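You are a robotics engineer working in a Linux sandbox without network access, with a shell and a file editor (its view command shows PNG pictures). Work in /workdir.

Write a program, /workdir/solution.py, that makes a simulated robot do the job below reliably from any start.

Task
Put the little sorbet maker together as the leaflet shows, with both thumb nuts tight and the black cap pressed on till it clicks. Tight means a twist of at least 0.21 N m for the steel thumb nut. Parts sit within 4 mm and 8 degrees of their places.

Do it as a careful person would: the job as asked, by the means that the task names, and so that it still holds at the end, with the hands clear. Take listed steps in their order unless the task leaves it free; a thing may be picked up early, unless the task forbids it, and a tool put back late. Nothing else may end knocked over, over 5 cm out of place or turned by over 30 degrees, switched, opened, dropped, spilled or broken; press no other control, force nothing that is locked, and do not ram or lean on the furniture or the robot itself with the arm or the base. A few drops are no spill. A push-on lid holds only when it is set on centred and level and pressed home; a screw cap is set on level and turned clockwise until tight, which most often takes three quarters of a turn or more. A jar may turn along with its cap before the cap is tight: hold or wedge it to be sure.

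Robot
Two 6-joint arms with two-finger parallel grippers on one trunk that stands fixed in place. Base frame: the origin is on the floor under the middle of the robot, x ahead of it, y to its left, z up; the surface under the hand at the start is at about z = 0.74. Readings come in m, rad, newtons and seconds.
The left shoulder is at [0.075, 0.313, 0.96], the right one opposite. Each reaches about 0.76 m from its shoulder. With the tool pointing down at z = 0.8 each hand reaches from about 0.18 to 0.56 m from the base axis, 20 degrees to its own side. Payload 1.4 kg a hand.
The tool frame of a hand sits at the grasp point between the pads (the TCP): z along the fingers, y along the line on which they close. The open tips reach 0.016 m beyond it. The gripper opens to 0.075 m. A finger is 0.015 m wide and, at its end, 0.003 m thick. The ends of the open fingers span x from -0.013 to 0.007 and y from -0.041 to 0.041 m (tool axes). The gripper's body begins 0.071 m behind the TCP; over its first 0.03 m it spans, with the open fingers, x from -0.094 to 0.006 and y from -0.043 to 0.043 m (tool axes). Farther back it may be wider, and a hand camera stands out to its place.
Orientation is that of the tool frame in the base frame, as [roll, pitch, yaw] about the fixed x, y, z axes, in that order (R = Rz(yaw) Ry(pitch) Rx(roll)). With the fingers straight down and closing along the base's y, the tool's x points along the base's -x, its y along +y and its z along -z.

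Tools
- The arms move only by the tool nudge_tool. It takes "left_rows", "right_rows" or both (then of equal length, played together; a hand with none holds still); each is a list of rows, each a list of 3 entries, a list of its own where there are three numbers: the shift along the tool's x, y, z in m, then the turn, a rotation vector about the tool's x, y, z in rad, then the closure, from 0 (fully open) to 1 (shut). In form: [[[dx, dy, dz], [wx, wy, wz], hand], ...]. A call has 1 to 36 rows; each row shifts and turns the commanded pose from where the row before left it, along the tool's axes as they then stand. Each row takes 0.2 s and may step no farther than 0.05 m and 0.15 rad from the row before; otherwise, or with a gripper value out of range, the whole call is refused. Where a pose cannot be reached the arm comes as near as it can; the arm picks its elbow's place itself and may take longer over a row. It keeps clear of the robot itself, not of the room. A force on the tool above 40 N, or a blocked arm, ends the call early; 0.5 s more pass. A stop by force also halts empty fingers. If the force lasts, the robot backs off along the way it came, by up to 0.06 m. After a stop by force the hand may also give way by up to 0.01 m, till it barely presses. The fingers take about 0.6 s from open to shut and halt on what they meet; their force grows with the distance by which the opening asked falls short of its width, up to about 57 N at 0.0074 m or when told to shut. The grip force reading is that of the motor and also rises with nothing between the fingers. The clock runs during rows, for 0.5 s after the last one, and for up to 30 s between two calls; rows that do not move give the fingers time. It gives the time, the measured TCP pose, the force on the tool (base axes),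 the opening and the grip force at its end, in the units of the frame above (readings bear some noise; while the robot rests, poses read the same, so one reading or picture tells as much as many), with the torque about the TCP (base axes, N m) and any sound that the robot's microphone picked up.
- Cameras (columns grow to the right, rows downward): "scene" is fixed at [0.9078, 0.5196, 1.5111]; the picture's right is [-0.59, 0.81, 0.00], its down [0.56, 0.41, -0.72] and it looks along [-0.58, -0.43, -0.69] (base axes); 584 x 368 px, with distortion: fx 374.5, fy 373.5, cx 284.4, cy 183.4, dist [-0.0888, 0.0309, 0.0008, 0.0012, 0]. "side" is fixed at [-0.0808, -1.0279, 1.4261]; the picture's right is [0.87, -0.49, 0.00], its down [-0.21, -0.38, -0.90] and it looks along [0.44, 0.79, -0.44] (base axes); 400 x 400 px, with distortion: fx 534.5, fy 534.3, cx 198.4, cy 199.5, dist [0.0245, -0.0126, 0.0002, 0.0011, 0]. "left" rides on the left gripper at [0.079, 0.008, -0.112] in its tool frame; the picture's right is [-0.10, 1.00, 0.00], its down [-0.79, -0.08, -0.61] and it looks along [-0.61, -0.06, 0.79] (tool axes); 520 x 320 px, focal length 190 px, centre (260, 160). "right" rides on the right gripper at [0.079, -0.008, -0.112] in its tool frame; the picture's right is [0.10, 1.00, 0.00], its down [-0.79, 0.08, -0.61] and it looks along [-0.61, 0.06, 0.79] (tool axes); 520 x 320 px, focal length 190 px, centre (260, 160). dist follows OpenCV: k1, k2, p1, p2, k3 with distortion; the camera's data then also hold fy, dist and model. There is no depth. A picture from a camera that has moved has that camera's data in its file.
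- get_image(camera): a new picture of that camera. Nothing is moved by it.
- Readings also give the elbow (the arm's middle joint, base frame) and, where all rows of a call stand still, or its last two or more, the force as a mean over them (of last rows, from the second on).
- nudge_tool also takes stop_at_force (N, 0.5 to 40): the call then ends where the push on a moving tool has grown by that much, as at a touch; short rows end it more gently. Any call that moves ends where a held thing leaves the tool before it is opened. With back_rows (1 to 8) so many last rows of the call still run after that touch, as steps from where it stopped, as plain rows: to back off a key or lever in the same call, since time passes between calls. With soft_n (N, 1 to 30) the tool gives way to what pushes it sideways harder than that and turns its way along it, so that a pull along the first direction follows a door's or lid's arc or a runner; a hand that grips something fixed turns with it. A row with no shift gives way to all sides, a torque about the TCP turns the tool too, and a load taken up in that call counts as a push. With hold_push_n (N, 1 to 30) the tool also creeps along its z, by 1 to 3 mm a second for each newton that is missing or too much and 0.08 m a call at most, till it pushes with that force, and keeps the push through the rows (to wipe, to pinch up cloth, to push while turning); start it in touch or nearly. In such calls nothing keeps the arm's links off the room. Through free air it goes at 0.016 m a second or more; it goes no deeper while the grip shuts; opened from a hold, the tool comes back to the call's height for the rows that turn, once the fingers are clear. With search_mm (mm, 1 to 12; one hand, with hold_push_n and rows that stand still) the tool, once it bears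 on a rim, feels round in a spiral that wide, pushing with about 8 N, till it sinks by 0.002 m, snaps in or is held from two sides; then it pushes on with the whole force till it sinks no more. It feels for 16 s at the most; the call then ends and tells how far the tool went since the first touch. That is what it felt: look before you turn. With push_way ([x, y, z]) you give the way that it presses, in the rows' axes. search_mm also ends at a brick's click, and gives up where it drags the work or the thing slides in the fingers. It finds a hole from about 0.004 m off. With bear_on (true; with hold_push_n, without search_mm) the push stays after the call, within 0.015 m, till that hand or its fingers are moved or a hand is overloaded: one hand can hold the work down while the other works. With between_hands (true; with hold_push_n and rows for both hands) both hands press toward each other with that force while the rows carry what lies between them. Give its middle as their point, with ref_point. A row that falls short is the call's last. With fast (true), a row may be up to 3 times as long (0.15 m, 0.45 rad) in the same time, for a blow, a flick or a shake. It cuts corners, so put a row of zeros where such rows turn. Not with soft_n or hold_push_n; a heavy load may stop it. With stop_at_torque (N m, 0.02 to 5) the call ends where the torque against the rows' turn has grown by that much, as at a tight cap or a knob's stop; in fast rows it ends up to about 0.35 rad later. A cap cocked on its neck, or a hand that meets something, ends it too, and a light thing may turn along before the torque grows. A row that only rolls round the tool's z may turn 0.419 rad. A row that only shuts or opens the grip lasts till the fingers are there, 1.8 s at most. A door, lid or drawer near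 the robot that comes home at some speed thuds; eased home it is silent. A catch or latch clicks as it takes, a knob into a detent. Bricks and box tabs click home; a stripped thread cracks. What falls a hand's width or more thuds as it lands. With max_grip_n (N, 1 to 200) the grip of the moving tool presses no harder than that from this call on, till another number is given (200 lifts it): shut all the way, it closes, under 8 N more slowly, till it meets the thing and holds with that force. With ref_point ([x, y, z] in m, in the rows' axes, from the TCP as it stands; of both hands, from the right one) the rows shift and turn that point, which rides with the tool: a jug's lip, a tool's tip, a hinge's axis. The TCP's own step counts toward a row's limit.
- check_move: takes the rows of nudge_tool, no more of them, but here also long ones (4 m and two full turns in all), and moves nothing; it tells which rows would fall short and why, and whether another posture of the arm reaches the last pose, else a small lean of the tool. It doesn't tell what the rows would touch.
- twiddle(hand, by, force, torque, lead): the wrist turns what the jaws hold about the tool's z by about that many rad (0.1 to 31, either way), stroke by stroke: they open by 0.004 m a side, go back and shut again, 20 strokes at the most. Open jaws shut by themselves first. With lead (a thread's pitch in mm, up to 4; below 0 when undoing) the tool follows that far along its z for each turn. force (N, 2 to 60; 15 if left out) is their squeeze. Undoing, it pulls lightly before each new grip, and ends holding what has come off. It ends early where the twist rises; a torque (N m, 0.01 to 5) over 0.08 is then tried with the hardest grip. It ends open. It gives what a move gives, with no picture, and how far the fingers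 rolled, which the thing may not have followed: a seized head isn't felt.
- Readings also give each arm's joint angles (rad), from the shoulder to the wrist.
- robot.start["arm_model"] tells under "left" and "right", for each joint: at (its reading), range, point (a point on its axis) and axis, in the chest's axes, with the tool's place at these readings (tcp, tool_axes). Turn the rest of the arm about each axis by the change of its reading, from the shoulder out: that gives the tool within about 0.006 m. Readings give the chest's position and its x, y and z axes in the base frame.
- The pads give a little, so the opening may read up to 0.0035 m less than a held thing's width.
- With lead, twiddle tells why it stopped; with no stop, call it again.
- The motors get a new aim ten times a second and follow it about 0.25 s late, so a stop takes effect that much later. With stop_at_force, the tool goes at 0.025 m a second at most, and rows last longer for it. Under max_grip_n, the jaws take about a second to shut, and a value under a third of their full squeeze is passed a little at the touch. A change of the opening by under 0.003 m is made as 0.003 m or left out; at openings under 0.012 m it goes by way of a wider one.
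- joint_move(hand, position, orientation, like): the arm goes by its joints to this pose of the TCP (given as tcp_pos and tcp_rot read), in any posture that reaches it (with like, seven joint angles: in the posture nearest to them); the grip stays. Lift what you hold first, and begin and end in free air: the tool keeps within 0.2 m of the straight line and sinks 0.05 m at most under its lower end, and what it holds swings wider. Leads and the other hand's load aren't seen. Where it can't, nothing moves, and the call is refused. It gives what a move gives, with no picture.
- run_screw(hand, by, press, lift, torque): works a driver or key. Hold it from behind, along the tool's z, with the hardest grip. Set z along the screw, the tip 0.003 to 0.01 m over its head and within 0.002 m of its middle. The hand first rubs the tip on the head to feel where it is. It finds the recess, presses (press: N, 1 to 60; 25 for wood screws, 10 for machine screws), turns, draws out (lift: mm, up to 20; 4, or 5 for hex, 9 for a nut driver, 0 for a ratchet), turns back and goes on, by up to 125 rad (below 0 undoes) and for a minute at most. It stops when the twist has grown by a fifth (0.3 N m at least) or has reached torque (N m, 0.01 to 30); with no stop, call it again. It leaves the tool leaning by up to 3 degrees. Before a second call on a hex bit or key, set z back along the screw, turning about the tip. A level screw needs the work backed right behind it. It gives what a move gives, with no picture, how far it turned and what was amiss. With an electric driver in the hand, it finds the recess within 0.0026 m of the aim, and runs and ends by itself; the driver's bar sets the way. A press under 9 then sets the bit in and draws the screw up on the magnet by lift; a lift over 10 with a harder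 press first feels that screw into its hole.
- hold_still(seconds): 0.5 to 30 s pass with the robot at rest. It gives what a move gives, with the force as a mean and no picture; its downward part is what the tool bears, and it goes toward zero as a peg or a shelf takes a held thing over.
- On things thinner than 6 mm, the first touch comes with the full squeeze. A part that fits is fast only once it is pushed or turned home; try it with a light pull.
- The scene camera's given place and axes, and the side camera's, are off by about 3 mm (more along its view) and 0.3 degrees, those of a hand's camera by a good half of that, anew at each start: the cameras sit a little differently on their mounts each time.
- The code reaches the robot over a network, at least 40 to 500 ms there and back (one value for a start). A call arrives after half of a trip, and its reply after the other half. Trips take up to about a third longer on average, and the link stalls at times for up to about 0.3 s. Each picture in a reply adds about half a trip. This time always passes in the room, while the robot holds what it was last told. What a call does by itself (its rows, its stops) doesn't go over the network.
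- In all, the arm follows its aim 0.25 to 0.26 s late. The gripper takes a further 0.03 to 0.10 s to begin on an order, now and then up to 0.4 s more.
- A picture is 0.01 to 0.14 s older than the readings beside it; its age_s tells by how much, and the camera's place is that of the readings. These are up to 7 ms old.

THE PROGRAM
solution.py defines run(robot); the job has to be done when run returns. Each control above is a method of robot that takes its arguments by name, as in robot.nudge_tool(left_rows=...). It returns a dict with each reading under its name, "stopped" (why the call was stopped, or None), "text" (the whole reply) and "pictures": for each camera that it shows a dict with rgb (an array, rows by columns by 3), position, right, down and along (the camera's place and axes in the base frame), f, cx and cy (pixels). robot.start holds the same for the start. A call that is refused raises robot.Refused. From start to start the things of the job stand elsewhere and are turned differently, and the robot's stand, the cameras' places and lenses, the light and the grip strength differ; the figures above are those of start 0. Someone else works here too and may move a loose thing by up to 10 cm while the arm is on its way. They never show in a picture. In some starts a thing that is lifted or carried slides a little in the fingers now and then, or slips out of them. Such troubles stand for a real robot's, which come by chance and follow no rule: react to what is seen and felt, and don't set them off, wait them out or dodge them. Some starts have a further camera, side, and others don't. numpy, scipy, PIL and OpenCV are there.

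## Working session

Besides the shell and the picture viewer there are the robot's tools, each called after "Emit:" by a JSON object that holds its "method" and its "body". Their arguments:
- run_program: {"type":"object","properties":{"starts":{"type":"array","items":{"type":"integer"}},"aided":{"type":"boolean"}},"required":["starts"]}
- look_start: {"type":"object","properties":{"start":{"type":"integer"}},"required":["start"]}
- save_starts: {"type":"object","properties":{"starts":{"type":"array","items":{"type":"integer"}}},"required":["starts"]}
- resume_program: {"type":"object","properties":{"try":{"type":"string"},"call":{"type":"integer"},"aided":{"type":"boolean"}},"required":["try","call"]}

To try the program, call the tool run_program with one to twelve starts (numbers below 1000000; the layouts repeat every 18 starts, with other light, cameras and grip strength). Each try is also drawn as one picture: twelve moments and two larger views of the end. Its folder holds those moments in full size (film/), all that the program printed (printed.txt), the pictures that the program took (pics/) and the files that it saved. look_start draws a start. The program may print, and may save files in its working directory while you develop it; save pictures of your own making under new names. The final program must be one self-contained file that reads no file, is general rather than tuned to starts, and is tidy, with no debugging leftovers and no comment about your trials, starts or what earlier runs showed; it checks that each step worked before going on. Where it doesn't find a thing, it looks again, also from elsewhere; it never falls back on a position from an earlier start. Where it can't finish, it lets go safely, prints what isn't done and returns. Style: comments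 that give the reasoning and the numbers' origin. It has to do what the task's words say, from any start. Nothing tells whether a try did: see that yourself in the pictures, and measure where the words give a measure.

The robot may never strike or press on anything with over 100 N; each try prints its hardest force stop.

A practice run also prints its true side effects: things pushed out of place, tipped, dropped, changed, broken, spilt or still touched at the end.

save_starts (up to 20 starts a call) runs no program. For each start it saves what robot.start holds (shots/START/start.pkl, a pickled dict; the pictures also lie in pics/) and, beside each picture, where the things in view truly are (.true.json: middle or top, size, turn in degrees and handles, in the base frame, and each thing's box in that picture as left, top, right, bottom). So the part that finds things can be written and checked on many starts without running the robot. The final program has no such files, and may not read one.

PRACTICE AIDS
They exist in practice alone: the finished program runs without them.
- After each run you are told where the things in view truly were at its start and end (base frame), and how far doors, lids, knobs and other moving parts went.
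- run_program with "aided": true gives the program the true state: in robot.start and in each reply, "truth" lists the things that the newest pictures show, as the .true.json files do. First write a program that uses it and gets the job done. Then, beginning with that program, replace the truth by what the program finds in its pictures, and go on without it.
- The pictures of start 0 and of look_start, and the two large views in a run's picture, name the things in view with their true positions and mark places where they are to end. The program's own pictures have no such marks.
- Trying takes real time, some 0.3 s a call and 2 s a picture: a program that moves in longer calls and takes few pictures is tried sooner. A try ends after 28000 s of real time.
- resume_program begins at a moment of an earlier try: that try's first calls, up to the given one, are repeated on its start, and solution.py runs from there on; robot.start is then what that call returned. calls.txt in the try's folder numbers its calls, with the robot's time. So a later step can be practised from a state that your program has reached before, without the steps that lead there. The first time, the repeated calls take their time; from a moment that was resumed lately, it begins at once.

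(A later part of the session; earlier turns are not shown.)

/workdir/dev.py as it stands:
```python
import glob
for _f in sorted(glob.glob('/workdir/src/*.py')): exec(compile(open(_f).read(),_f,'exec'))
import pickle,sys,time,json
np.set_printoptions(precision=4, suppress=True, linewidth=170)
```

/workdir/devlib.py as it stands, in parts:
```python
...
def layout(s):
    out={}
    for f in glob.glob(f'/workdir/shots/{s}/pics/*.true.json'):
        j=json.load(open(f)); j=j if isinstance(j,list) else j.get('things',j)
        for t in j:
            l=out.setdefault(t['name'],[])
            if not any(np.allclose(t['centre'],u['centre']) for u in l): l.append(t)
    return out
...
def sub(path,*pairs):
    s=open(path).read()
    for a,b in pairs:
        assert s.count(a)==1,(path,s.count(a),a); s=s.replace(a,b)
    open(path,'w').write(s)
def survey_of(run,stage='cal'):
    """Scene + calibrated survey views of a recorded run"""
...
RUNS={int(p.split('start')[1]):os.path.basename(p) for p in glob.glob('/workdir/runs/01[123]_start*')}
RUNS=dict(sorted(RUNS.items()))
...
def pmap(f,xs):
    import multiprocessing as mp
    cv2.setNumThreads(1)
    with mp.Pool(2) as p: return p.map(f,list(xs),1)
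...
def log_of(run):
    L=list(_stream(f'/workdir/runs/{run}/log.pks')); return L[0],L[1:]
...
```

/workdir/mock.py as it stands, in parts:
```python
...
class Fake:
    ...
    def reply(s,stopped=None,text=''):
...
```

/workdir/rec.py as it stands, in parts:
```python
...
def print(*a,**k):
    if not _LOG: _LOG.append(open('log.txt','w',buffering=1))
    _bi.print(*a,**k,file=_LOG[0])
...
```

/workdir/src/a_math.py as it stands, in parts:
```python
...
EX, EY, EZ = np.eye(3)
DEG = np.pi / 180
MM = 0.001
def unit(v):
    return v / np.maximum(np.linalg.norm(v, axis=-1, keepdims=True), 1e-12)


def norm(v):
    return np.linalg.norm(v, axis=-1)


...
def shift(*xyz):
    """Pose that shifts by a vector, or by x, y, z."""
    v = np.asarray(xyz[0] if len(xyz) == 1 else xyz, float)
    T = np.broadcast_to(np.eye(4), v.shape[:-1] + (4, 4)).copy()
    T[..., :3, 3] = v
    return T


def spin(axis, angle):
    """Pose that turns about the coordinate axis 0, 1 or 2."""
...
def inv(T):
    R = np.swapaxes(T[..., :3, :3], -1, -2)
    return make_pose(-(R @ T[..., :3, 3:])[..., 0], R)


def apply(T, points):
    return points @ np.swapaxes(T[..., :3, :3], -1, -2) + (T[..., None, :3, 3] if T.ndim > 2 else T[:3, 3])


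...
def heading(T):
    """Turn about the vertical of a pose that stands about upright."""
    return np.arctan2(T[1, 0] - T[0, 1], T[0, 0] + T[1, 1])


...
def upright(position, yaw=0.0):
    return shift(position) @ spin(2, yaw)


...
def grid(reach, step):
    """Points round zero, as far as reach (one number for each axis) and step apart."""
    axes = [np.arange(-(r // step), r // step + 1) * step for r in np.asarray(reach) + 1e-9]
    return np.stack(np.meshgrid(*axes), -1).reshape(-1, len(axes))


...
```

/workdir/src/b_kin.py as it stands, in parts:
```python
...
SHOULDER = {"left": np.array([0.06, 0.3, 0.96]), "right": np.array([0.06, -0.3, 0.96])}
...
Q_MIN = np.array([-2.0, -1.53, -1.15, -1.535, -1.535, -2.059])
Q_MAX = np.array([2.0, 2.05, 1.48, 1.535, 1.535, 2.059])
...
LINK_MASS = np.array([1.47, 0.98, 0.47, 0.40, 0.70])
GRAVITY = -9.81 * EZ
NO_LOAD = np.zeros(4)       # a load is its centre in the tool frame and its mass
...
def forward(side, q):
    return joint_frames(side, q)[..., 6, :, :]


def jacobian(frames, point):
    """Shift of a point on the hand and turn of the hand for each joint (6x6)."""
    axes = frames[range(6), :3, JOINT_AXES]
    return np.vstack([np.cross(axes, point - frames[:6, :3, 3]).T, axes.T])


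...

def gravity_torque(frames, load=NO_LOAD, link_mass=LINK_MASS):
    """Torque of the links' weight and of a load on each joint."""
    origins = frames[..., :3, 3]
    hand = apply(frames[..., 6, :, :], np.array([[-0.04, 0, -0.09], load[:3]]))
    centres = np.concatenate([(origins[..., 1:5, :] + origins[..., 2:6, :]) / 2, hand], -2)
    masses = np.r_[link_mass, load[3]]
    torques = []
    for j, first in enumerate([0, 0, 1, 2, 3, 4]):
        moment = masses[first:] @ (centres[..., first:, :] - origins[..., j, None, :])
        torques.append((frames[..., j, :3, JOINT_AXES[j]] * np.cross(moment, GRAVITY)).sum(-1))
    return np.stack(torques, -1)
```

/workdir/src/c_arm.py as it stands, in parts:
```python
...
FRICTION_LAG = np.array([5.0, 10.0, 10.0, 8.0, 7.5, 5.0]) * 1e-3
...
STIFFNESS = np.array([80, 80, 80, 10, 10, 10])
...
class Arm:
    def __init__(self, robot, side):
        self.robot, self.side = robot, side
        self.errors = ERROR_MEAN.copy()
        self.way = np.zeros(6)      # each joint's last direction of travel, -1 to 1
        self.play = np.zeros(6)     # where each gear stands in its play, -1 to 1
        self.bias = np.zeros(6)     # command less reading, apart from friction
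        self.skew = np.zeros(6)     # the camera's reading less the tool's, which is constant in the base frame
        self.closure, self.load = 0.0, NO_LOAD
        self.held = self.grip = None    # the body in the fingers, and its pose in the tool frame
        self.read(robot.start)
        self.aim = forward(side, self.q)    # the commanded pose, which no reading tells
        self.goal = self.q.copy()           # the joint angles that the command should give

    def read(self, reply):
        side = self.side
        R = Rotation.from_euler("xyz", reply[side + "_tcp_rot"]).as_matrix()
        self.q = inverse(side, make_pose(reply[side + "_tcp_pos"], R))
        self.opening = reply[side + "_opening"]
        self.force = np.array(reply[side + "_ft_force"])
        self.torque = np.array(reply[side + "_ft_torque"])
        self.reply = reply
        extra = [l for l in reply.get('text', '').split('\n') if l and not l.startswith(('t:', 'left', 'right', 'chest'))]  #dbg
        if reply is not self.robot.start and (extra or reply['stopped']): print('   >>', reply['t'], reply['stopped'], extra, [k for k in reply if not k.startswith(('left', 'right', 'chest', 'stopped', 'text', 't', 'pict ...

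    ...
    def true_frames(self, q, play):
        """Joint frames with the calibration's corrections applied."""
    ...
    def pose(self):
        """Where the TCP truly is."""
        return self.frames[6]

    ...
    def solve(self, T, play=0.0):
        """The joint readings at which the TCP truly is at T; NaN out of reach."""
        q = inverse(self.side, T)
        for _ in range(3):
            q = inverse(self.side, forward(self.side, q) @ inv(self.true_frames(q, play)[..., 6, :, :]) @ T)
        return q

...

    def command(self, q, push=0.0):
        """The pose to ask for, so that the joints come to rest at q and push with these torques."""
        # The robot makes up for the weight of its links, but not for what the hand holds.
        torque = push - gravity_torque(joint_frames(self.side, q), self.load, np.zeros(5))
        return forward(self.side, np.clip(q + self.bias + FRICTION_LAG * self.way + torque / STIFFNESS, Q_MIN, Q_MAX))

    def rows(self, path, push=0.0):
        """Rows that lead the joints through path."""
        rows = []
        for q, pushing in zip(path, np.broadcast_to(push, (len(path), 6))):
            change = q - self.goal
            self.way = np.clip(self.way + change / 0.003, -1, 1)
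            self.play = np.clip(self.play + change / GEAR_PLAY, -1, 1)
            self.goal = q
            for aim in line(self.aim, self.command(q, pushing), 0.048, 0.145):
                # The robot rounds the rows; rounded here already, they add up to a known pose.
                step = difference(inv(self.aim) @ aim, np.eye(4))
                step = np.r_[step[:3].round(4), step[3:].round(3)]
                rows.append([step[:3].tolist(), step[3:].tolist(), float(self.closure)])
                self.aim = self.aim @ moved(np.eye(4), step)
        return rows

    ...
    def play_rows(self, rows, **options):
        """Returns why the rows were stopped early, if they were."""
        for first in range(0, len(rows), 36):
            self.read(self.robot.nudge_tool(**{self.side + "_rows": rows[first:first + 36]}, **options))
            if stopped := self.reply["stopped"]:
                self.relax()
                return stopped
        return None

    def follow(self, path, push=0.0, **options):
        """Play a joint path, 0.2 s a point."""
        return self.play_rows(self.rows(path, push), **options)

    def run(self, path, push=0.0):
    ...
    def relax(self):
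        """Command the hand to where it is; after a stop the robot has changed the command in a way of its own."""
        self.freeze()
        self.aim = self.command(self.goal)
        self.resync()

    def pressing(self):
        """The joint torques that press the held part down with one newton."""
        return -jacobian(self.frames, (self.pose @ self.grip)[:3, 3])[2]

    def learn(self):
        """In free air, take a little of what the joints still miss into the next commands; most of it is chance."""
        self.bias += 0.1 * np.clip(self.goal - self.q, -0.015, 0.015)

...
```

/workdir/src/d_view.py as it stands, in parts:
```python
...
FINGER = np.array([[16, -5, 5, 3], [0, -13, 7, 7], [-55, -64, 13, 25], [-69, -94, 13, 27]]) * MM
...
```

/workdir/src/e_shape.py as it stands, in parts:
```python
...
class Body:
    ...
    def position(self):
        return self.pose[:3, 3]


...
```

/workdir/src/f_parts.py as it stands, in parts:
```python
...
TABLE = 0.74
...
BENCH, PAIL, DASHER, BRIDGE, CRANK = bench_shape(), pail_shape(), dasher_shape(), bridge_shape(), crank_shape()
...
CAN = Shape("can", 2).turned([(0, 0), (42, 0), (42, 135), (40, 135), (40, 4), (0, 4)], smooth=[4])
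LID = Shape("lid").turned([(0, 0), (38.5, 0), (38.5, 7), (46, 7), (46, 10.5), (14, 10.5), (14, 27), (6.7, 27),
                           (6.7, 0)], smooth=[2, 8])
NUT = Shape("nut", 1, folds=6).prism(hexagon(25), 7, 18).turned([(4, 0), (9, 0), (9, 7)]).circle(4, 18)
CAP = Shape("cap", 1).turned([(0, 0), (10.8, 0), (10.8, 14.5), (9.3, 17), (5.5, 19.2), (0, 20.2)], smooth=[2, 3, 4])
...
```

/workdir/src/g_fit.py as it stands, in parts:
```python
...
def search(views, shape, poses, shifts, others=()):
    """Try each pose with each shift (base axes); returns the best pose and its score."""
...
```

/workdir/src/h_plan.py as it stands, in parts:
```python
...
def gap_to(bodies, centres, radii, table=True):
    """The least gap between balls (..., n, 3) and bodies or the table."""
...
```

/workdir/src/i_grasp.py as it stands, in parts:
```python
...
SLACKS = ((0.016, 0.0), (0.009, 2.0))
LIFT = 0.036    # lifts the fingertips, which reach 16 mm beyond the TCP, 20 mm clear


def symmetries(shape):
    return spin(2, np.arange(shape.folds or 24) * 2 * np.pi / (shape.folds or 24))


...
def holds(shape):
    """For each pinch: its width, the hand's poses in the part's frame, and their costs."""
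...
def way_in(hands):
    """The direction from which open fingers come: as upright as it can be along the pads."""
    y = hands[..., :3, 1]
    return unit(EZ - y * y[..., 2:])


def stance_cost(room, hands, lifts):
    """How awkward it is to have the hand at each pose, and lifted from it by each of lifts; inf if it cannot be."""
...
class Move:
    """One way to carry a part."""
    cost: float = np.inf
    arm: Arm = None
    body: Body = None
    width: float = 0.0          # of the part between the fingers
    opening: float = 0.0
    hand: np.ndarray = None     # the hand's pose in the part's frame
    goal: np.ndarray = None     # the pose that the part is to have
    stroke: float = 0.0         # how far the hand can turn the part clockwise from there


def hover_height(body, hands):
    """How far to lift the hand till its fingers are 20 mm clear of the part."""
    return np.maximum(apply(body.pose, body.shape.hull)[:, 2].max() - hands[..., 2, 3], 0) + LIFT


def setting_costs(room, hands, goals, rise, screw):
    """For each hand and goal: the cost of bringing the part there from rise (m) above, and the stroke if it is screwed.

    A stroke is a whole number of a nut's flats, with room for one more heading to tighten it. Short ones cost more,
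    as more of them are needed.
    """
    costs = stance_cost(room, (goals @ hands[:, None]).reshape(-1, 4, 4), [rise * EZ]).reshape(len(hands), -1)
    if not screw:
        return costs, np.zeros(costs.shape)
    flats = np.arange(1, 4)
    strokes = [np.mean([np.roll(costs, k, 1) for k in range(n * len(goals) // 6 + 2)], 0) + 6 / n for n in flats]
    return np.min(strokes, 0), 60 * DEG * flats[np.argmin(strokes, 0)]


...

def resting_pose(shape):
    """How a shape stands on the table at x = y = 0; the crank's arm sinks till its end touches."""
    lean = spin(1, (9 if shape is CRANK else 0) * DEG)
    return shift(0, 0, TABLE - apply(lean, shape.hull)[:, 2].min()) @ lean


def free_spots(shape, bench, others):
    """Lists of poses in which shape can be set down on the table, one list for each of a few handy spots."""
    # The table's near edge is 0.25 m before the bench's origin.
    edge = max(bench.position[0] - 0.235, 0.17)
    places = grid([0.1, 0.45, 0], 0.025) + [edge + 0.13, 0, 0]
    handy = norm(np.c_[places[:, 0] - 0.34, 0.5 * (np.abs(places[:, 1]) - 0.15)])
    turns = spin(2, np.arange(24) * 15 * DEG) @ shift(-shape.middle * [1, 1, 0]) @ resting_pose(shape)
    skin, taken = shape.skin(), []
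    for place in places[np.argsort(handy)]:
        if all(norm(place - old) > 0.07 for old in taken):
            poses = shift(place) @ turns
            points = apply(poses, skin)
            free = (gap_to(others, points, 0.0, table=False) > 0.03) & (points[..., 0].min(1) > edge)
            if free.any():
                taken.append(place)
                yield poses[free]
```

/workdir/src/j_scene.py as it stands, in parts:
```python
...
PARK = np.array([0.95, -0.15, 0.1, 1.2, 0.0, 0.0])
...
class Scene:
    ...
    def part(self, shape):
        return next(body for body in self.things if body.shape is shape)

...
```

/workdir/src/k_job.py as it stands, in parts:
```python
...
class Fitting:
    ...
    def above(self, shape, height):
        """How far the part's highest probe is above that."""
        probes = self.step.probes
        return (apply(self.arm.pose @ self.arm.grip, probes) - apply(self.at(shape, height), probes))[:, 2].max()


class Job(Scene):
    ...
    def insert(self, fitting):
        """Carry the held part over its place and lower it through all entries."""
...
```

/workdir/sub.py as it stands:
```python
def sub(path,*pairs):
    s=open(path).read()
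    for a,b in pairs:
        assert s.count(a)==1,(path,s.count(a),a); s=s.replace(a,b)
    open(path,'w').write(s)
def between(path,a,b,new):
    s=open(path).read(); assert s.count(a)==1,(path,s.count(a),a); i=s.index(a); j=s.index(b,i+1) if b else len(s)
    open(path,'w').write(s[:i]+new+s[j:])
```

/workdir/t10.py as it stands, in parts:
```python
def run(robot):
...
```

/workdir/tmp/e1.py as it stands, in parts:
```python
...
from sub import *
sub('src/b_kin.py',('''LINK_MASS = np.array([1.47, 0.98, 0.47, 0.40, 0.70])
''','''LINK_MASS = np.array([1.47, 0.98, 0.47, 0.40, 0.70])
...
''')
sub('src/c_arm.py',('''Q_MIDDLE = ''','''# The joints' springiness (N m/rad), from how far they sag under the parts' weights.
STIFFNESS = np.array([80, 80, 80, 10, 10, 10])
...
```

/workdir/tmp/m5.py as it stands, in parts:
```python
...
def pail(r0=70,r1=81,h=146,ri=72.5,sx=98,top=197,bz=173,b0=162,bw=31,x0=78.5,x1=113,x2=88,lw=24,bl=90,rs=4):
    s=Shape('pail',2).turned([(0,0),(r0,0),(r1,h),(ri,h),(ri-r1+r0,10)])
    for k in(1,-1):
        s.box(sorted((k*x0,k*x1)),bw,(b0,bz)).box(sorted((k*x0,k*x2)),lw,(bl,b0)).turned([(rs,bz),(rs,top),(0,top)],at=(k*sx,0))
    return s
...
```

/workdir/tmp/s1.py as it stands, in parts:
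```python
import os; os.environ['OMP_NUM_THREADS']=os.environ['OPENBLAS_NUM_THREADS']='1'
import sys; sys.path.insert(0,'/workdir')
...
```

```bash
cd /workdir; cp -r src src_bak3; python3 - <<'E'
from sub import *
import inspect; print(inspect.getsource(between))
E
python3 - <<'E'
import sys; sys.path.insert(0,'/workdir')
from devlib import *
print(forward('left',PARK).round(3))
st,L=log_of('019_start23')
print(set(str(r.get('heard')) for n,k,r in L if isinstance(r,dict)))
for i,(n,k,r) in enumerate(L):
    if r.get('heard'): print(i,n,r['heard'],r['t'],r['text'][-200:])
for s in range(18):
    l=layout(s); p=l['little sorbet pail'][0]; print(s,p['centre'],p['yaw'])
E
```

```text
def between(path,a,b,new):
    s=open(path).read(); assert s.count(a)==1,(path,s.count(a),a); i=s.index(a); j=s.index(b,i+1) if b else len(s)
    open(path,'w').write(s[:i]+new+s[j:])

[[-0.531 -0.813  0.238  0.223]
 [-0.742  0.582  0.332  0.528]
 [-0.408  0.    -0.913  1.056]
 [ 0.     0.     0.     1.   ]]
{'thud', 'snap', 'None'}
259 nudge_tool thud 591.6 -0.25, 1.187]
left joints allow a turn about the tool's z of: [1.222, -2.967]
chest position: [-0.0001, 0.0001, 0.96]
chest axes: [[1.0, 0.0, 0.0001], [0.0, 1.0, 0.0], [-0.0001, 0.0, 1.0]]
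heard: thud
530 nudge_tool snap 1213.5 3968, 1.1071]
left joints allow a turn about the tool's z of: [1.745, -2.443]
chest position: [-0.0003, 0.0001, 0.96]
chest axes: [[1.0, 0.0, 0.0003], [0.0, 1.0, 0.0], [-0.0003, 0.0, 1.0]]
heard: snap
0 [0.402, -0.028, 0.838] 167.0
1 [0.484, -0.027, 0.838] -6.0
2 [0.486, 0.09, 0.838] 164.0
3 [0.415, -0.084, 0.838] -92.0
4 [0.398, 0.059, 0.838] 106.0
5 [0.398, -0.053, 0.838] -87.0
6 [0.447, -0.12, 0.838] -16.0
7 [0.461, 0.059, 0.838] -93.0
8 [0.353, 0.059, 0.838] -34.0
9 [0.322, -0.036, 0.838] 160.0
10 [0.406, -0.141, 0.838] -98.0
11 [0.468, 0.008, 0.838] 154.0
12 [0.479, 0.015, 0.838] -10.0
13 [0.511, -0.005, 0.838] -87.0
14 [0.421, 0.014, 0.838] -91.0
15 [0.478, 0.012, 0.838] -102.0
16 [0.418, -0.176, 0.838] -83.0
17 [0.452, 0.017, 0.838] -94.0
```

```bash
cd /workdir; diff -r src src_bak3 && echo same; cat sub.py; cat dev.py
```

```text
same
def sub(path,*pairs):
    s=open(path).read()
    for a,b in pairs:
        assert s.count(a)==1,(path,s.count(a),a); s=s.replace(a,b)
    open(path,'w').write(s)
def between(path,a,b,new):
    s=open(path).read(); assert s.count(a)==1,(path,s.count(a),a); i=s.index(a); j=s.index(b,i+1) if b else len(s)
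    open(path,'w').write(s[:i]+new+s[j:])
import glob
for _f in sorted(glob.glob('/workdir/src/*.py')): exec(compile(open(_f).read(),_f,'exec'))
import pickle,sys,time,json
np.set_printoptions(precision=4, suppress=True, linewidth=170)
```

```bash
cd /workdir; python3 - <<'E'
from sub import *
p='src/c_arm.py'
sub(p,
("""        self.held = self.grip = None    # the body in the fingers, and its pose in the tool frame
""","""        self.held = self.grip = None    # the body in the fingers, and its pose in the tool frame
        self.first_grip = None          # that pose as it was when they closed, or after the body slid in them
        self.sounds = []
"""),
("""        self.reply = reply
""","""        self.sounds.append(str(reply.get("heard")))
        self.reply = reply
"""))
between(p,"    def command(self, q, push=0.0):","    def rows(",'''    def command(self, q, push=0.0):
        """The pose to ask for, so that the joints come to rest at q and push with this force at the load's centre."""
        frames = self.true_frames(q, 0.0)
        # The robot makes up for the weight of its links, but not for what the hand holds.
        torque = (push - self.load[3] * GRAVITY) @ jacobian(frames, apply(frames[6], self.load[:3]))[:3]
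        return forward(self.side, np.clip(q + self.bias + FRICTION_LAG * self.way + torque / STIFFNESS, Q_MIN, Q_MAX))

''')
sub(p,("np.broadcast_to(push, (len(path), 6))","np.broadcast_to(push, (len(path), 3))"),
("""                self.relax()
                return stopped
        return None
""","""                self.relax()
                return stopped
        # Friction and light touches keep a joint off its goal by some hundredths of a radian at most.
        if np.abs(self.goal - self.q).max() > 0.1:
            self.relax()
            return "held back"
        return None
"""))
between(p,"    def pressing(self):","    def learn(","")
sub('src/b_kin.py',
("""def gravity_torque(frames, load=NO_LOAD, link_mass=LINK_MASS):
    \"\"\"Torque of the links' weight and of a load on each joint.\"\"\"
    origins = frames[..., :3, 3]
    hand = apply(frames[..., 6, :, :], np.array([[-0.04, 0, -0.09], load[:3]]))
    centres = np.concatenate([(origins[..., 1:5, :] + origins[..., 2:6, :]) / 2, hand], -2)
    masses = np.r_[link_mass, load[3]]
""","""def gravity_torque(frames):
    \"\"\"Torque of the links' weight on each joint.\"\"\"
    origins = frames[..., :3, 3]
    hand = apply(frames[..., 6, :, :], np.array([[-0.04, 0, -0.09]]))
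    centres = np.concatenate([(origins[..., 1:5, :] + origins[..., 2:6, :]) / 2, hand], -2)
"""),("moment = masses[first:] @","moment = LINK_MASS[first:] @"))
E
grep -n "gravity_torque\|pressing" src/*.py mock.py | cut -c1-150
python3 - <<'E'
import sys; sys.path.insert(0,'/workdir')
from devlib import *
S,V,tr=survey_of(RUNS[0],'lev'); a=S.arms[0]
t=time.time()
for i in range(200): a.command(a.q,np.array([0,0,-1.]))
print((time.time()-t)/200)
E
```

```text
src/b_kin.py:63:def gravity_torque(frames):
src/c_arm.py:70:        torque = gravity_torque(joint_frames(self.side, q))
src/d_view.py:61:        return np.hstack([joints, joints * gravity_torque(self.frames), foot, np.kron(np.eye(2), R)])
src/k_job.py:274:            turn = drop / arm.pressing()[1]
src/k_job.py:300:        arm.run(path, np.outer(np.interp(rows, [0, 3, 57, 60], [0, 2.5, 2.5, 0]), arm.pressing()))
src/k_job.py:359:            stopped = arm.follow(path, np.outer(force, arm.pressing()), stop_at_torque=0.2, max_grip_n=20)
src/k_job.py:374:        down, force, clicked = arm.pressing(), 0, False
mock.py:15:            q=q-a.bias-FRICTION_LAG*a.way+gravity_torque(joint_frames(h,q),a.load,np.zeros(5))/STIFFNESS
0.0005138564109802246
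```

```bash
cd /workdir; python3 - <<'E'
from sub import *
p='src/i_grasp.py'
sub(p,("""    stroke: float = 0.0         # how far the hand can turn the part clockwise from there
""","""    stroke: float = 0.0         # for a nut, how far the hand can turn it clockwise from there
    push: np.ndarray = None     # for the cap, the direction in which to press it
"""))
between(p,"def setting_costs(","def resting_pose(",'''def setting_costs(room, hands, goals, rise):
    """For each hand and goal, the cost of bringing the part there from rise (m) above."""
    return stance_cost(room, (goals @ hands[:, None]).reshape(-1, 4, 4), [rise * EZ]).reshape(len(hands), -1)


def plan_move(arms, room_for, body, lift, goals, rise):
    """The least awkward move that lifts body by lift (m) and brings it to one of the goals."""
    best, turns = Move(), symmetries(body.shape)
    for (slack, tight), (width, hands, costs), arm in itertools.product(SLACKS, holds(body.shape), arms):
        hands, costs = hands[costs + tight < best.cost], costs[costs + tight < best.cost] + tight
        if len(hands) == 0:
            continue
        room = room_for(arm, width + slack, without=[body])
        taking = (body.pose @ turns @ hands[:, None]).reshape(-1, 4, 4)
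        lifts = [way_in(taking) * hover_height(body, taking)[:, None]] + ([lift * EZ] if lift > LIFT else [])
        taking = stance_cost(room, taking, lifts).reshape(len(hands), -1)
        fine = costs + taking.min(1) < best.cost
        if not fine.any():
            continue
        hands, costs, taking = hands[fine], costs[fine], taking[fine]
        setting = setting_costs(room, hands, goals, rise)
        costs = costs + taking.min(1) + setting.min(1)
        k = costs.argmin()
        if costs[k] < best.cost:
            turn = turns[taking[k].argmin()]
            best = Move(costs[k], arm, body, width, width + slack, turn @ hands[k], goals[setting[k].argmin()] @ inv(turn))
    return best


def plan_strokes(arms, room_for, nut, seat):
    """The best hold in which to run a nut down to its seat.

    A stroke is a whole number of flats (4 headings each), with a heading to spare at both ends. Short ones cost
    more, as more of them are needed.
    """
    best, (width, hands, costs), goals = Move(), holds(NUT)[0], seat @ symmetries(CAN)
    for (slack, tight), arm in itertools.product(SLACKS, arms):
        each = setting_costs(room_for(arm, width + slack, without=[nut]), hands, goals, LIFT + 0.014)
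        for flats in (1, 2, 3):
            total = np.mean([np.roll(each, k, 1) for k in range(-1, 4 * flats + 2)], 0) + costs[:, None] + tight + 9 / flats
            k, start = np.unravel_index(total.argmin(), total.shape)
            if total[k, start] < best.cost:
                best = Move(total[k, start], arm, nut, width, width + slack, hands[k], goals[start], flats * FLAT)
    return best


def fingertip(hands):
    """The lower edge of the shut fingers' end (tool frame)."""
    return np.multiply.outer(np.where(hands[..., 2, 0] > 0, FINGER[0, 1], FINGER[0, 2]), EX) + FINGER[0, 0] * EZ


def plan_press(arms, room_for, cap):
    """The best way to press on the cap's top with shut fingers.

    The soft joints need a command far beyond the touch, and the robot counts itself blocked once that is turned
    0.45 rad from the hand. So the posture should bend little; a push that leans away from the shoulder helps.
    """
    best, top = Move(), apply(cap.pose, CAP.high * EZ)
    hands = np.array([spin(2, yaw * DEG) @ spin(1, np.pi - pitch * DEG)
                      for yaw in range(-90, 91, 10) for pitch in range(-12, 61, 4)])
    hands = shift(top + 2 * MM * EZ) @ hands @ shift(-fingertip(hands))
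    for arm in arms:
        costs = stance_cost(room_for(arm, 0.0, without=[cap]), hands, [LIFT * EZ])
        away = unit((top - SHOULDER[arm.side]) * [1, 1, 0])
        for hand, cost in zip(hands[np.isfinite(costs)], costs[np.isfinite(costs)]):
            J = jacobian(arm.true_frames(arm.solve(hand), 0.0), top)
            for lean in (0, 0.06, 0.12, 0.2, 0.3):
                bend = norm(J[3:] @ ((lean * away - EZ) @ J[:3] / STIFFNESS)) * HARDEST_PRESS
                total = 0.3 * cost + (bend / 0.36) ** 6 + (lean / 0.15) ** 2
                if total < best.cost:
                    best = Move(total, arm, cap, hand=inv(cap.pose) @ hand, push=unit(lean * away - EZ))
                    best.bend = bend  #dbg
    return best


''')
sub(p,("""LIFT = 0.036    # lifts the fingertips, which reach 16 mm beyond the TCP, 20 mm clear
""","""LIFT = 0.036    # lifts the fingertips, which reach 16 mm beyond the TCP, 20 mm clear
FLAT = 60 * DEG
HARDEST_PRESS = 44      # N; the arm's own flex takes a sixth of it, so the tool stays under the robot's stop at 40 N
"""))
between(p,"def free_spots(",None,'''def free_spots(shape, lean, bench, others):
    """Lists of poses in which shape can be set down on the table with this lean, one for each of a few handy spots."""
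    # The table's near edge is 0.265 m before the bench's origin, and its right edge 0.7 m beside it.
    corner = np.maximum(bench.position[:2] - [0.235, 0.65], [0.17, -1])
    places = grid([0.1, 0.45, 0], 0.025) + [corner[0] + 0.13, 0, 0]
    handy = norm(np.c_[places[:, 0] - 0.34, 0.5 * (np.abs(places[:, 1]) - 0.15)])
    lean = shift(-apply(lean, shape.middle)) @ lean
    turns = shift(0, 0, TABLE - apply(lean, shape.hull)[:, 2].min()) @ symmetries(CAN) @ lean
    skin, taken = shape.skin(), []
    for place in places[np.argsort(handy)]:
        if all(norm(place - old) > 0.07 for old in taken):
            poses = shift(place) @ turns
            points = apply(poses, skin)
            free = (gap_to(others, points, 0.0, table=False) > 0.03) & (points[..., :2].min(1) > corner).all(1)
            if free.any():
                taken.append(place)
                yield poses[free]
''')
between(p,"def resting_pose(","def free_spots(",'''def standing(shape):
    """How a shape leans when it stands on the table; the crank's arm sinks till its end touches."""
    return spin(1, (9 if shape is CRANK else 0) * DEG)


''')
E
cat > tmp/p5.py <<'E'
import os; os.environ['OMP_NUM_THREADS']=os.environ['OPENBLAS_NUM_THREADS']='1'
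import sys; sys.path.insert(0,'/workdir')
from devlib import *
def one(s):
    S,V,tr=survey_of(RUNS[s],'lev'); pail=S.part(PAIL); out='%2d %s '%(s,pail.position[:2].round(2))
    def put(b,x,z,yaw=0): b.pose=pail.pose@upright([x*MM,0,z*MM],yaw)
    for sh,z in((CAN,14),(DASHER,18),(LID,142),(BRIDGE,172)): put(S.part(sh),0,z)
    nuts=[b for b in S.things if b.shape is NUT]
    for n,x in zip(nuts,(98,-98)):
        put(n,x,184); t=time.process_time(); m=plan_strokes(S.arms,S.room,n,n.pose)
        out+=' | nut %s %.1f %d p%d sl%d (%.1fs)'%(m.arm and m.arm.side[0],m.cost,m.stroke/DEG+.5,np.arccos(-m.hand[2,2])/DEG if m.arm else 0,(m.opening-m.width)*1e3+.5,time.process_time()-t)
    cap=S.part(CAP); put(cap,0,205)
    for y in (90,-90):
        put(S.part(CRANK),0,184,y*DEG); m=plan_press(S.arms,S.room,cap)
        out+=' | press %s %.1f'%(m.arm and m.arm.side[0],m.cost)
        if m.arm: out+=' p%d bend %.2f lean %.2f'%(np.arccos(-m.hand[2,2])/DEG+.5,m.bend,norm(m.push[:2]))
    return out
print('\n'.join(pmap(one,RUNS)))
E
python3 tmp/p5.py
```

```text
 0 [ 0.4  -0.03]  | nut l 5.0 180 p6 sl16 (4.2s) | nut r 10.8 60 p36 sl16 (1.9s) | press r 1.3 p16 bend 0.32 lean 0.12 | press r 1.3 p16 bend 0.32 lean 0.12
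 1 [ 0.48 -0.02]  | nut r 6.5 120 p48 sl16 (3.4s) | nut None inf 0 p0 sl0 (1.2s) | press r 5.5 p28 bend 0.38 lean 0.29 | press r 5.5 p28 bend 0.38 lean 0.29
 2 [0.49 0.09]  | nut l 6.1 120 p60 sl16 (3.0s) | nut None inf 0 p0 sl0 (1.2s) | press l 3.2 p24 bend 0.37 lean 0.20 | press l 3.2 p24 bend 0.37 lean 0.20
 3 [ 0.42 -0.09]  | nut l 9.5 60 p84 sl16 (2.9s) | nut r 6.4 120 p11 sl16 (2.7s) | press r 1.1 p16 bend 0.30 lean 0.12 | press r 1.1 p16 bend 0.30 lean 0.12
 4 [0.41 0.06]  | nut l 4.9 180 p6 sl16 (3.0s) | nut r 9.6 60 p84 sl16 (2.5s) | press l 1.2 p16 bend 0.31 lean 0.12 | press l 1.2 p16 bend 0.31 lean 0.12
 5 [ 0.41 -0.05]  | nut l 9.5 60 p84 sl16 (3.0s) | nut r 6.6 120 p18 sl16 (2.6s) | press r 1.4 p16 bend 0.32 lean 0.12 | press r 1.4 p16 bend 0.32 lean 0.12
 6 [ 0.44 -0.12]  | nut r 4.6 180 p6 sl16 (3.8s) | nut r 10.7 60 p36 sl16 (1.6s) | press r 0.7 p12 bend 0.30 lean 0.06 | press r 0.7 p12 bend 0.30 lean 0.06
 7 [0.47 0.06]  | nut l 6.1 120 p60 sl16 (2.5s) | nut r 9.5 60 p84 sl16 (2.6s) | press l 2.2 p20 bend 0.30 lean 0.20 | press l 2.2 p20 bend 0.30 lean 0.20
 8 [0.36 0.06]  | nut l 4.7 180 p0 sl16 (3.6s) | nut l 10.1 60 p36 sl16 (2.7s) | press l 0.5 p12 bend 0.29 lean 0.06 | press l 0.5 p12 bend 0.29 lean 0.06
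 9 [ 0.32 -0.03]  | nut r 4.6 180 p6 sl16 (4.4s) | nut r 10.6 60 p60 sl16 (2.8s) | press r 0.4 p8 bend 0.27 lean 0.00 | press r 0.4 p8 bend 0.27 lean 0.00
10 [ 0.41 -0.15]  | nut r 6.5 120 p48 sl16 (3.0s) | nut r 4.6 180 p6 sl16 (3.0s) | press r 0.4 p8 bend 0.27 lean 0.00 | press r 0.4 p8 bend 0.27 lean 0.00
11 [0.47 0.01]  | nut l 6.1 120 p60 sl16 (3.5s) | nut None inf 0 p0 sl0 (1.4s) | press l 4.7 p28 bend 0.34 lean 0.29 | press l 4.7 p28 bend 0.34 lean 0.29
12 [0.48 0.02]  | nut l 6.1 120 p60 sl16 (3.3s) | nut None inf 0 p0 sl0 (1.2s) | press l 5.9 p28 bend 0.39 lean 0.29 | press l 5.9 p28 bend 0.39 lean 0.29
13 [ 0.51 -0.  ]  | nut l 9.6 60 p84 sl16 (2.1s) | nut r 9.6 60 p84 sl16 (1.9s) | press r 12.4 p32 bend 0.51 lean 0.29 | press r 12.4 p32 bend 0.51 lean 0.29
14 [0.42 0.02]  | nut l 4.8 180 p6 sl16 (3.0s) | nut r 9.5 60 p84 sl16 (2.7s) | press l 1.4 p16 bend 0.32 lean 0.12 | press l 1.4 p16 bend 0.32 lean 0.12
15 [0.49 0.01]  | nut l 9.6 60 p78 sl16 (2.0s) | nut r 9.5 60 p84 sl16 (2.4s) | press l 6.1 p28 bend 0.39 lean 0.29 | press l 6.1 p28 bend 0.39 lean 0.29
16 [ 0.42 -0.17]  | nut r 6.7 120 p42 sl16 (2.9s) | nut r 6.3 120 p11 sl16 (2.4s) | press r 0.5 p12 bend 0.29 lean 0.06 | press r 0.5 p12 bend 0.29 lean 0.06
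17 [0.45 0.02]  | nut l 9.6 60 p84 sl16 (2.3s) | nut r 9.5 60 p84 sl16 (2.6s) | press l 3.4 p24 bend 0.38 lean 0.20 | press l 3.4 p24 bend 0.38 lean 0.20
```

```bash
cd /workdir; cat > tmp/p6.py <<'E'
import os; os.environ['OMP_NUM_THREADS']=os.environ['OPENBLAS_NUM_THREADS']='1'
import sys; sys.path.insert(0,'/workdir')
from devlib import *
def one(s):
    S,V,tr=survey_of(RUNS[s],'lev'); pail=S.part(PAIL); out='%2d %s '%(s,pail.position[:2].round(2))
    def put(b,x,z,yaw=0): b.pose=pail.pose@upright([x*MM,0,z*MM],yaw)
    for sh,z in((CAN,14),(DASHER,18),(LID,142),(BRIDGE,172)): put(S.part(sh),0,z)
    nuts=[b for b in S.things if b.shape is NUT]
    for n,x in zip(nuts,(98,-98)): put(n,x,184)
    n=max(nuts,key=lambda n:n.position[0]); w,hands,c=holds(NUT)[0]; goals=upright(n.position)@spin(2,np.arange(72)*5*DEG)
    out+=str(n.position.round(3))
    for arm in S.arms:
      room=S.room(arm,w+.016,without=[n])
      for rise in (0.05,0.02,0.0):
        e=np.isfinite(setting_costs(room,hands,goals,rise)); run=np.zeros(e.shape,int); ok=e.copy()
        for k in range(72): run+=ok; ok&=np.roll(e,k+1,1)
        k,i=np.unravel_index(run.argmax(),run.shape)
        out+='\n   %s rise %.2f window %d pitch %d'%(arm.side,rise,5*(run.max()-1),np.arccos(-hands[k][2,2])/DEG)
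        if run.max()>0: out+=' %s %s'%(arm.solve(goals[i]@hands[k]).round(2),arm.solve(goals[i-run.max()+1]@hands[k]).round(2))
    return out
print('\n'.join(pmap(one,[1,2,11,12,13,0])))
E
python3 tmp/p6.py
```

```text
 1 [ 0.48 -0.02] [ 0.576 -0.033  0.923]
   left rise 0.05 window 55 pitch 60 [-0.62  0.63 -0.1  -0.08  0.15 -0.14] [-0.41  0.88 -0.59  0.44 -0.82  0.61]
   left rise 0.02 window 55 pitch 54 [-0.62  0.67 -0.25  0.14  0.13 -0.15] [-0.43  0.96 -0.81  0.69 -0.75  0.67]
   left rise 0.00 window 60 pitch 48 [-0.65  0.77 -0.5   0.43  0.27 -0.31] [-0.46  0.99 -0.94  0.8  -0.61  0.61]
   right rise 0.05 window 70 pitch 48 [ 0.34  0.87 -0.69  0.76  0.6  -0.77] [ 0.57  0.73 -0.43  0.51 -0.42  0.32]
   right rise 0.02 window 75 pitch 48 [ 0.33  0.95 -0.84  0.9   0.66 -0.87] [ 0.57  0.73 -0.43  0.51 -0.42  0.32]
   right rise 0.00 window 85 pitch 42 [ 0.36  1.   -0.99  1.03  0.53 -0.8 ] [ 0.59  0.99 -0.98  1.02 -0.53  0.61]
 2 [0.49 0.09] [0.588 0.06  0.923]
   left rise 0.05 window 70 pitch 42 [-0.53  0.84 -0.67  0.79  0.48 -0.51] [-0.35  0.84 -0.66  0.78 -0.41  0.61]
   left rise 0.02 window 85 pitch 42 [-0.56  0.93 -0.88  1.01  0.59 -0.71] [-0.34  0.86 -0.74  0.88 -0.47  0.71]
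   left rise 0.00 window 90 pitch 42 [-0.56  0.93 -0.88  1.01  0.59 -0.71] [-0.32  0.92 -0.87  1.   -0.52  0.81]
   right rise 0.05 window 65 pitch 60 [ 0.47  0.95 -0.67  0.42  0.63 -0.43] [ 0.72  0.89 -0.55  0.31 -0.55  0.36]
   right rise 0.02 window 70 pitch 60 [ 0.46  1.02 -0.82  0.55  0.71 -0.51] [ 0.72  0.89 -0.55  0.31 -0.55  0.36]
   right rise 0.00 window 75 pitch 60 [ 0.44  1.11 -1.02  0.73  0.79 -0.61] [ 0.73  0.87 -0.52  0.31 -0.55  0.37]
11 [0.47 0.01] [ 0.557 -0.037  0.923]
   left rise 0.05 window 40 pitch 60 [-0.56  0.57  0.   -0.11 -0.19  0.09] [-0.42  0.84 -0.53  0.49 -0.85  0.7 ]
   left rise 0.02 window 60 pitch 42 [-0.69  0.86 -0.73  0.74  0.4  -0.5 ] [-0.52  0.86 -0.73  0.74 -0.39  0.45]
   left rise 0.00 window 75 pitch 42 [-0.71  0.98 -0.97  0.94  0.51 -0.68] [-0.51  0.9  -0.82  0.82 -0.45  0.54]
   right rise 0.05 window 95 pitch 48 [ 0.33  0.84 -0.64  0.85  0.69 -0.8 ] [ 0.62  0.84 -0.64  0.85 -0.64  0.76]
   right rise 0.02 window 100 pitch 48 [ 0.32  0.92 -0.79  0.99  0.74 -0.91] [ 0.62  0.84 -0.64  0.85 -0.64  0.76]
   right rise 0.00 window 100 pitch 48 [ 0.31  1.04 -1.04  1.19  0.78 -1.03] [ 0.61  0.78 -0.53  0.74 -0.59  0.66]
12 [0.48 0.02] [0.576 0.    0.923]
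   left rise 0.05 window 50 pitch 60 [-0.52  0.62 -0.06 -0.03 -0.01 -0.01] [-0.34  0.92 -0.65  0.6  -0.87  0.71]
   left rise 0.02 window 60 pitch 42 [-0.6   0.95 -0.89  0.88  0.38 -0.49] [-0.44  0.95 -0.88  0.88 -0.41  0.46]
   left rise 0.00 window 70 pitch 42 [-0.61  1.01 -1.02  0.99  0.44 -0.58] [-0.42  1.01 -1.01  0.98 -0.47  0.55]
   right rise 0.05 window 75 pitch 60 [ 0.34  0.91 -0.67  0.65  0.91 -0.83] [ 0.63  0.6  -0.06 -0.02 -0.39  0.25]
   right rise 0.02 window 80 pitch 48 [ 0.4   0.9  -0.76  0.77  0.63 -0.71] [ 0.65  0.8  -0.58  0.6  -0.52  0.55]
   right rise 0.00 window 80 pitch 48 [ 0.39  0.99 -0.94  0.93  0.69 -0.81] [ 0.64  0.75 -0.49  0.53 -0.46  0.47]
13 [ 0.51 -0.  ] [ 0.514 -0.1    0.923]
   left rise 0.05 window 75 pitch 60 [-0.9   0.96 -0.76  0.66  0.83 -0.76] [-0.61  0.68 -0.18  0.05 -0.48  0.28]
   left rise 0.02 window 80 pitch 48 [-0.84  0.98 -0.92  0.84  0.55 -0.65] [-0.6   0.93 -0.81  0.74 -0.6   0.6 ]
   left rise 0.00 window 80 pitch 60 [-0.92  1.09 -1.04  0.92  0.89 -0.9 ] [-0.61  0.66 -0.16  0.05 -0.49  0.28]
   right rise 0.05 window 140 pitch 60 [ 0.15  0.79 -0.49  1.13  1.05 -1.43] [ 0.67  0.74 -0.41  1.02 -1.03  1.35]
   right rise 0.02 window 145 pitch 60 [ 0.15  0.79 -0.49  1.13  1.05 -1.43] [ 0.67  0.85 -0.61  1.26 -1.04  1.52]
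   right rise 0.00 window 150 pitch 54 [ 0.17  0.9  -0.77  1.41  0.95 -1.57] [ 0.65  0.84 -0.66  1.3  -0.94  1.5 ]
 0 [ 0.4  -0.03] [ 0.492 -0.047  0.923]
   left rise 0.05 window 90 pitch 42 [-0.81  0.79 -0.61  0.82  0.55 -0.69] [-0.56  0.8  -0.64  0.85 -0.57  0.84]
   left rise 0.02 window 105 pitch 42 [-0.83  0.93 -0.88  1.07  0.63 -0.89] [-0.55  0.87 -0.76  0.96 -0.61  0.94]
   left rise 0.00 window 110 pitch 42 [-0.83  0.92 -0.88  1.08  0.63 -0.9 ] [-0.54  0.95 -0.94  1.12 -0.65  1.05]
   right rise 0.05 window 130 pitch 42 [ 0.37  0.75 -0.58  1.12  0.67 -1.2 ] [ 0.7   0.77 -0.62  1.16 -0.74  1.23]
   right rise 0.02 window 140 pitch 42 [ 0.37  0.83 -0.72  1.26  0.69 -1.32] [ 0.71  0.86 -0.77  1.31 -0.75  1.34]
   right rise 0.00 window 145 pitch 42 [ 0.36  0.94 -0.93  1.45  0.7  -1.44] [ 0.71  0.86 -0.78  1.32 -0.75  1.35]
```

```bash
cd /workdir; ls runs/019_start19; cat runs/019_start19/printed.txt | head; python3 - <<'E'
import sys; sys.path.insert(0,'/workdir')
from devlib import *
import re
for run in sorted(glob.glob('runs/*/log.txt')):
    first={}
    for l in open(run,errors='ignore'):
        m=re.search(r'T (\d+) (\w+) (\[.*?\]) (\S+) (\S+)',l)
        if m:
            n=m.group(2); c=np.array(eval(m.group(3)))
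            if n=='nut': continue
            if n in first and abs(c[2]-first[n][1][2])<0.004 and norm(c-first[n][1])>0.015: print(run,n,'call',first[n][0],'->',m.group(1),first[n][1],(c-first[n][1]).round(3),first[n][2],m.group(4))
            if n not in first or c[2]<0.85: first[n]=(m.group(1),c,m.group(4))
E
```

```text
calls.txt
film
film.png
log.pks
log.txt
pics
printed.txt
shots.pks
solution.py
state_0can.pkl
state_1dasher.pkl
state_2lid.pkl
state_3bridge.pkl
state_survey.pkl
runs/018_start10/log.txt cap call 655 -> 776 [0.281 0.273 0.777] [ 0.028 -0.346  0.003] 28.0 -93.0
runs/018_start12/log.txt can call 62 -> 69 [ 0.54  -0.178  0.841] [-0.06   0.197  0.001] -103.0 -84.0
runs/018_start7/log.txt can call 61 -> 68 [ 0.494 -0.175  0.843] [-0.034  0.236  0.001] -92.0 -32.0
runs/019_start19/log.txt can call 65 -> 75 [ 0.566 -0.227  0.842] [-0.081  0.201  0.003] -92.0 -25.0
runs/019_start25/log.txt can call 64 -> 74 [ 0.496 -0.174  0.843] [-0.031  0.236  0.   ] -90.0 -30.0
runs/019_start25/log.txt dasher call 6 -> 141 [ 0.348 -0.221  0.838] [-0.009  0.072  0.   ] 116.0 135.0
runs/019_start27/log.txt can call 6 -> 59 [ 0.445 -0.223  0.807] [-0.036 -0.049  0.   ] -105.0 -105.0
runs/019_start30/log.txt can call 64 -> 74 [ 0.541 -0.177  0.84 ] [-0.061  0.193  0.003] -102.0 -82.0
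```

```bash
cd /workdir; python3 - <<'E'
from sub import *
p='src/i_grasp.py'
sub(p,("""    stroke: float = 0.0         # for a nut, how far the hand can turn it clockwise from there
""","""    sweep: float = 0.0          # for a nut, how far the hand can turn round it, half of that to either side
"""))
between(p,"def plan_strokes(","def fingertip(",'''def stroke_within(sweep):
    """A stroke of whole flats brings the fingers back on flats; a loose nut also turns along by its corners."""
    return sweep // FLAT * FLAT or sweep


def plan_strokes(arms, room_for, nut, seat):
    """The best hold in which to run a nut down to its seat; short strokes cost more, as more of them are needed."""
    best, (width, hands, costs), step = Move(), holds(NUT)[0], 10 * DEG
    goals, opening = seat @ spin(2, np.arange(36) * step), width + SLACKS[0][0]
    for arm in arms:
        low, high = (setting_costs(room_for(arm, opening, without=[nut]), hands, goals, rise) for rise in (0.004, 0.05))
        for steps in (4, 5, 7, 8, 9, 13, 19):
            first = steps // 2
            total = np.mean([np.roll(low, k - first, 1) for k in range(steps + 1)], 0) + 0.2 * high
            total += costs[:, None] + 9 * FLAT / stroke_within(steps * step) + 10 / steps
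            k, middle = np.unravel_index(total.argmin(), total.shape)
            if total[k, middle] < best.cost:
                goal = goals[middle] @ spin(2, (first - steps / 2) * step)
                best = Move(total[k, middle], arm, nut, width, opening, inv(upright(seat[:3, 3], heading(nut.pose))) @ goal @ hands[k],
                            goal, steps * step)
    return best


''')
E
sed -i 's/m.stroke\/DEG/m.sweep\/DEG/' tmp/p5.py; python3 tmp/p5.py | cut -c1-100
```

```text
 0 [ 0.4  -0.03]  | nut l 6.1 190 p5 sl16 (7.8s) | nut r 8.2 130 p29 sl16 (3.4s) | press r 1.3 p16 b
 1 [ 0.48 -0.02]  | nut l 6.4 190 p11 sl16 (6.5s) | nut r 13.5 70 p47 sl16 (2.0s) | press r 5.5 p28 
 2 [0.49 0.09]  | nut l 6.2 190 p11 sl16 (5.0s) | nut l 13.2 80 p41 sl16 (1.9s) | press l 3.2 p24 be
 3 [ 0.42 -0.09]  | nut l 6.9 130 p77 sl16 (5.0s) | nut r 6.2 190 p11 sl16 (4.6s) | press r 1.1 p16 
 4 [0.41 0.06]  | nut l 6.1 190 p5 sl16 (5.0s) | nut r 7.8 130 p65 sl16 (4.1s) | press l 1.2 p16 ben
 5 [ 0.41 -0.05]  | nut l 7.0 130 p77 sl16 (4.9s) | nut r 6.2 190 p11 sl16 (4.6s) | press r 1.4 p16 
 6 [ 0.44 -0.12]  | nut r 6.0 190 p5 sl16 (6.0s) | nut r 8.1 130 p23 sl16 (2.7s) | press r 0.7 p12 b
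 7 [0.47 0.06]  | nut l 6.2 190 p11 sl16 (4.2s) | nut r 7.0 130 p77 sl16 (3.9s) | press l 2.2 p20 be
 8 [0.36 0.06]  | nut l 6.0 190 p0 sl16 (6.2s) | nut l 8.1 130 p23 sl16 (4.4s) | press l 0.5 p12 ben
 9 [ 0.32 -0.03]  | nut r 6.1 190 p5 sl16 (7.5s) | nut r 6.2 190 p11 sl16 (4.8s) | press r 0.4 p8 be
10 [ 0.41 -0.15]  | nut r 6.4 190 p11 sl16 (5.0s) | nut r 6.0 190 p5 sl16 (4.8s) | press r 0.4 p8 be
11 [0.47 0.01]  | nut l 6.1 190 p11 sl16 (5.4s) | nut r 13.0 90 p59 sl16 (2.1s) | press l 4.7 p28 be
12 [0.48 0.02]  | nut l 6.4 190 p11 sl16 (5.7s) | nut r 13.4 70 p59 sl16 (1.9s) | press l 5.9 p28 be
13 [ 0.51 -0.  ]  | nut l 6.9 130 p77 sl16 (3.2s) | nut r 7.9 130 p65 sl16 (2.9s) | press r 12.4 p32
14 [0.42 0.02]  | nut l 6.1 190 p5 sl16 (4.9s) | nut r 7.8 130 p65 sl16 (4.5s) | press l 1.4 p16 ben
15 [0.49 0.01]  | nut l 7.9 130 p65 sl16 (3.0s) | nut r 6.9 130 p77 sl16 (3.8s) | press l 6.1 p28 be
16 [ 0.42 -0.17]  | nut r 6.3 190 p11 sl16 (5.0s) | nut r 6.2 190 p11 sl16 (4.1s) | press r 0.5 p12 
17 [0.45 0.02]  | nut l 7.1 190 p11 sl16 (3.9s) | nut r 6.9 130 p77 sl16 (4.3s) | press l 3.4 p24 be
```

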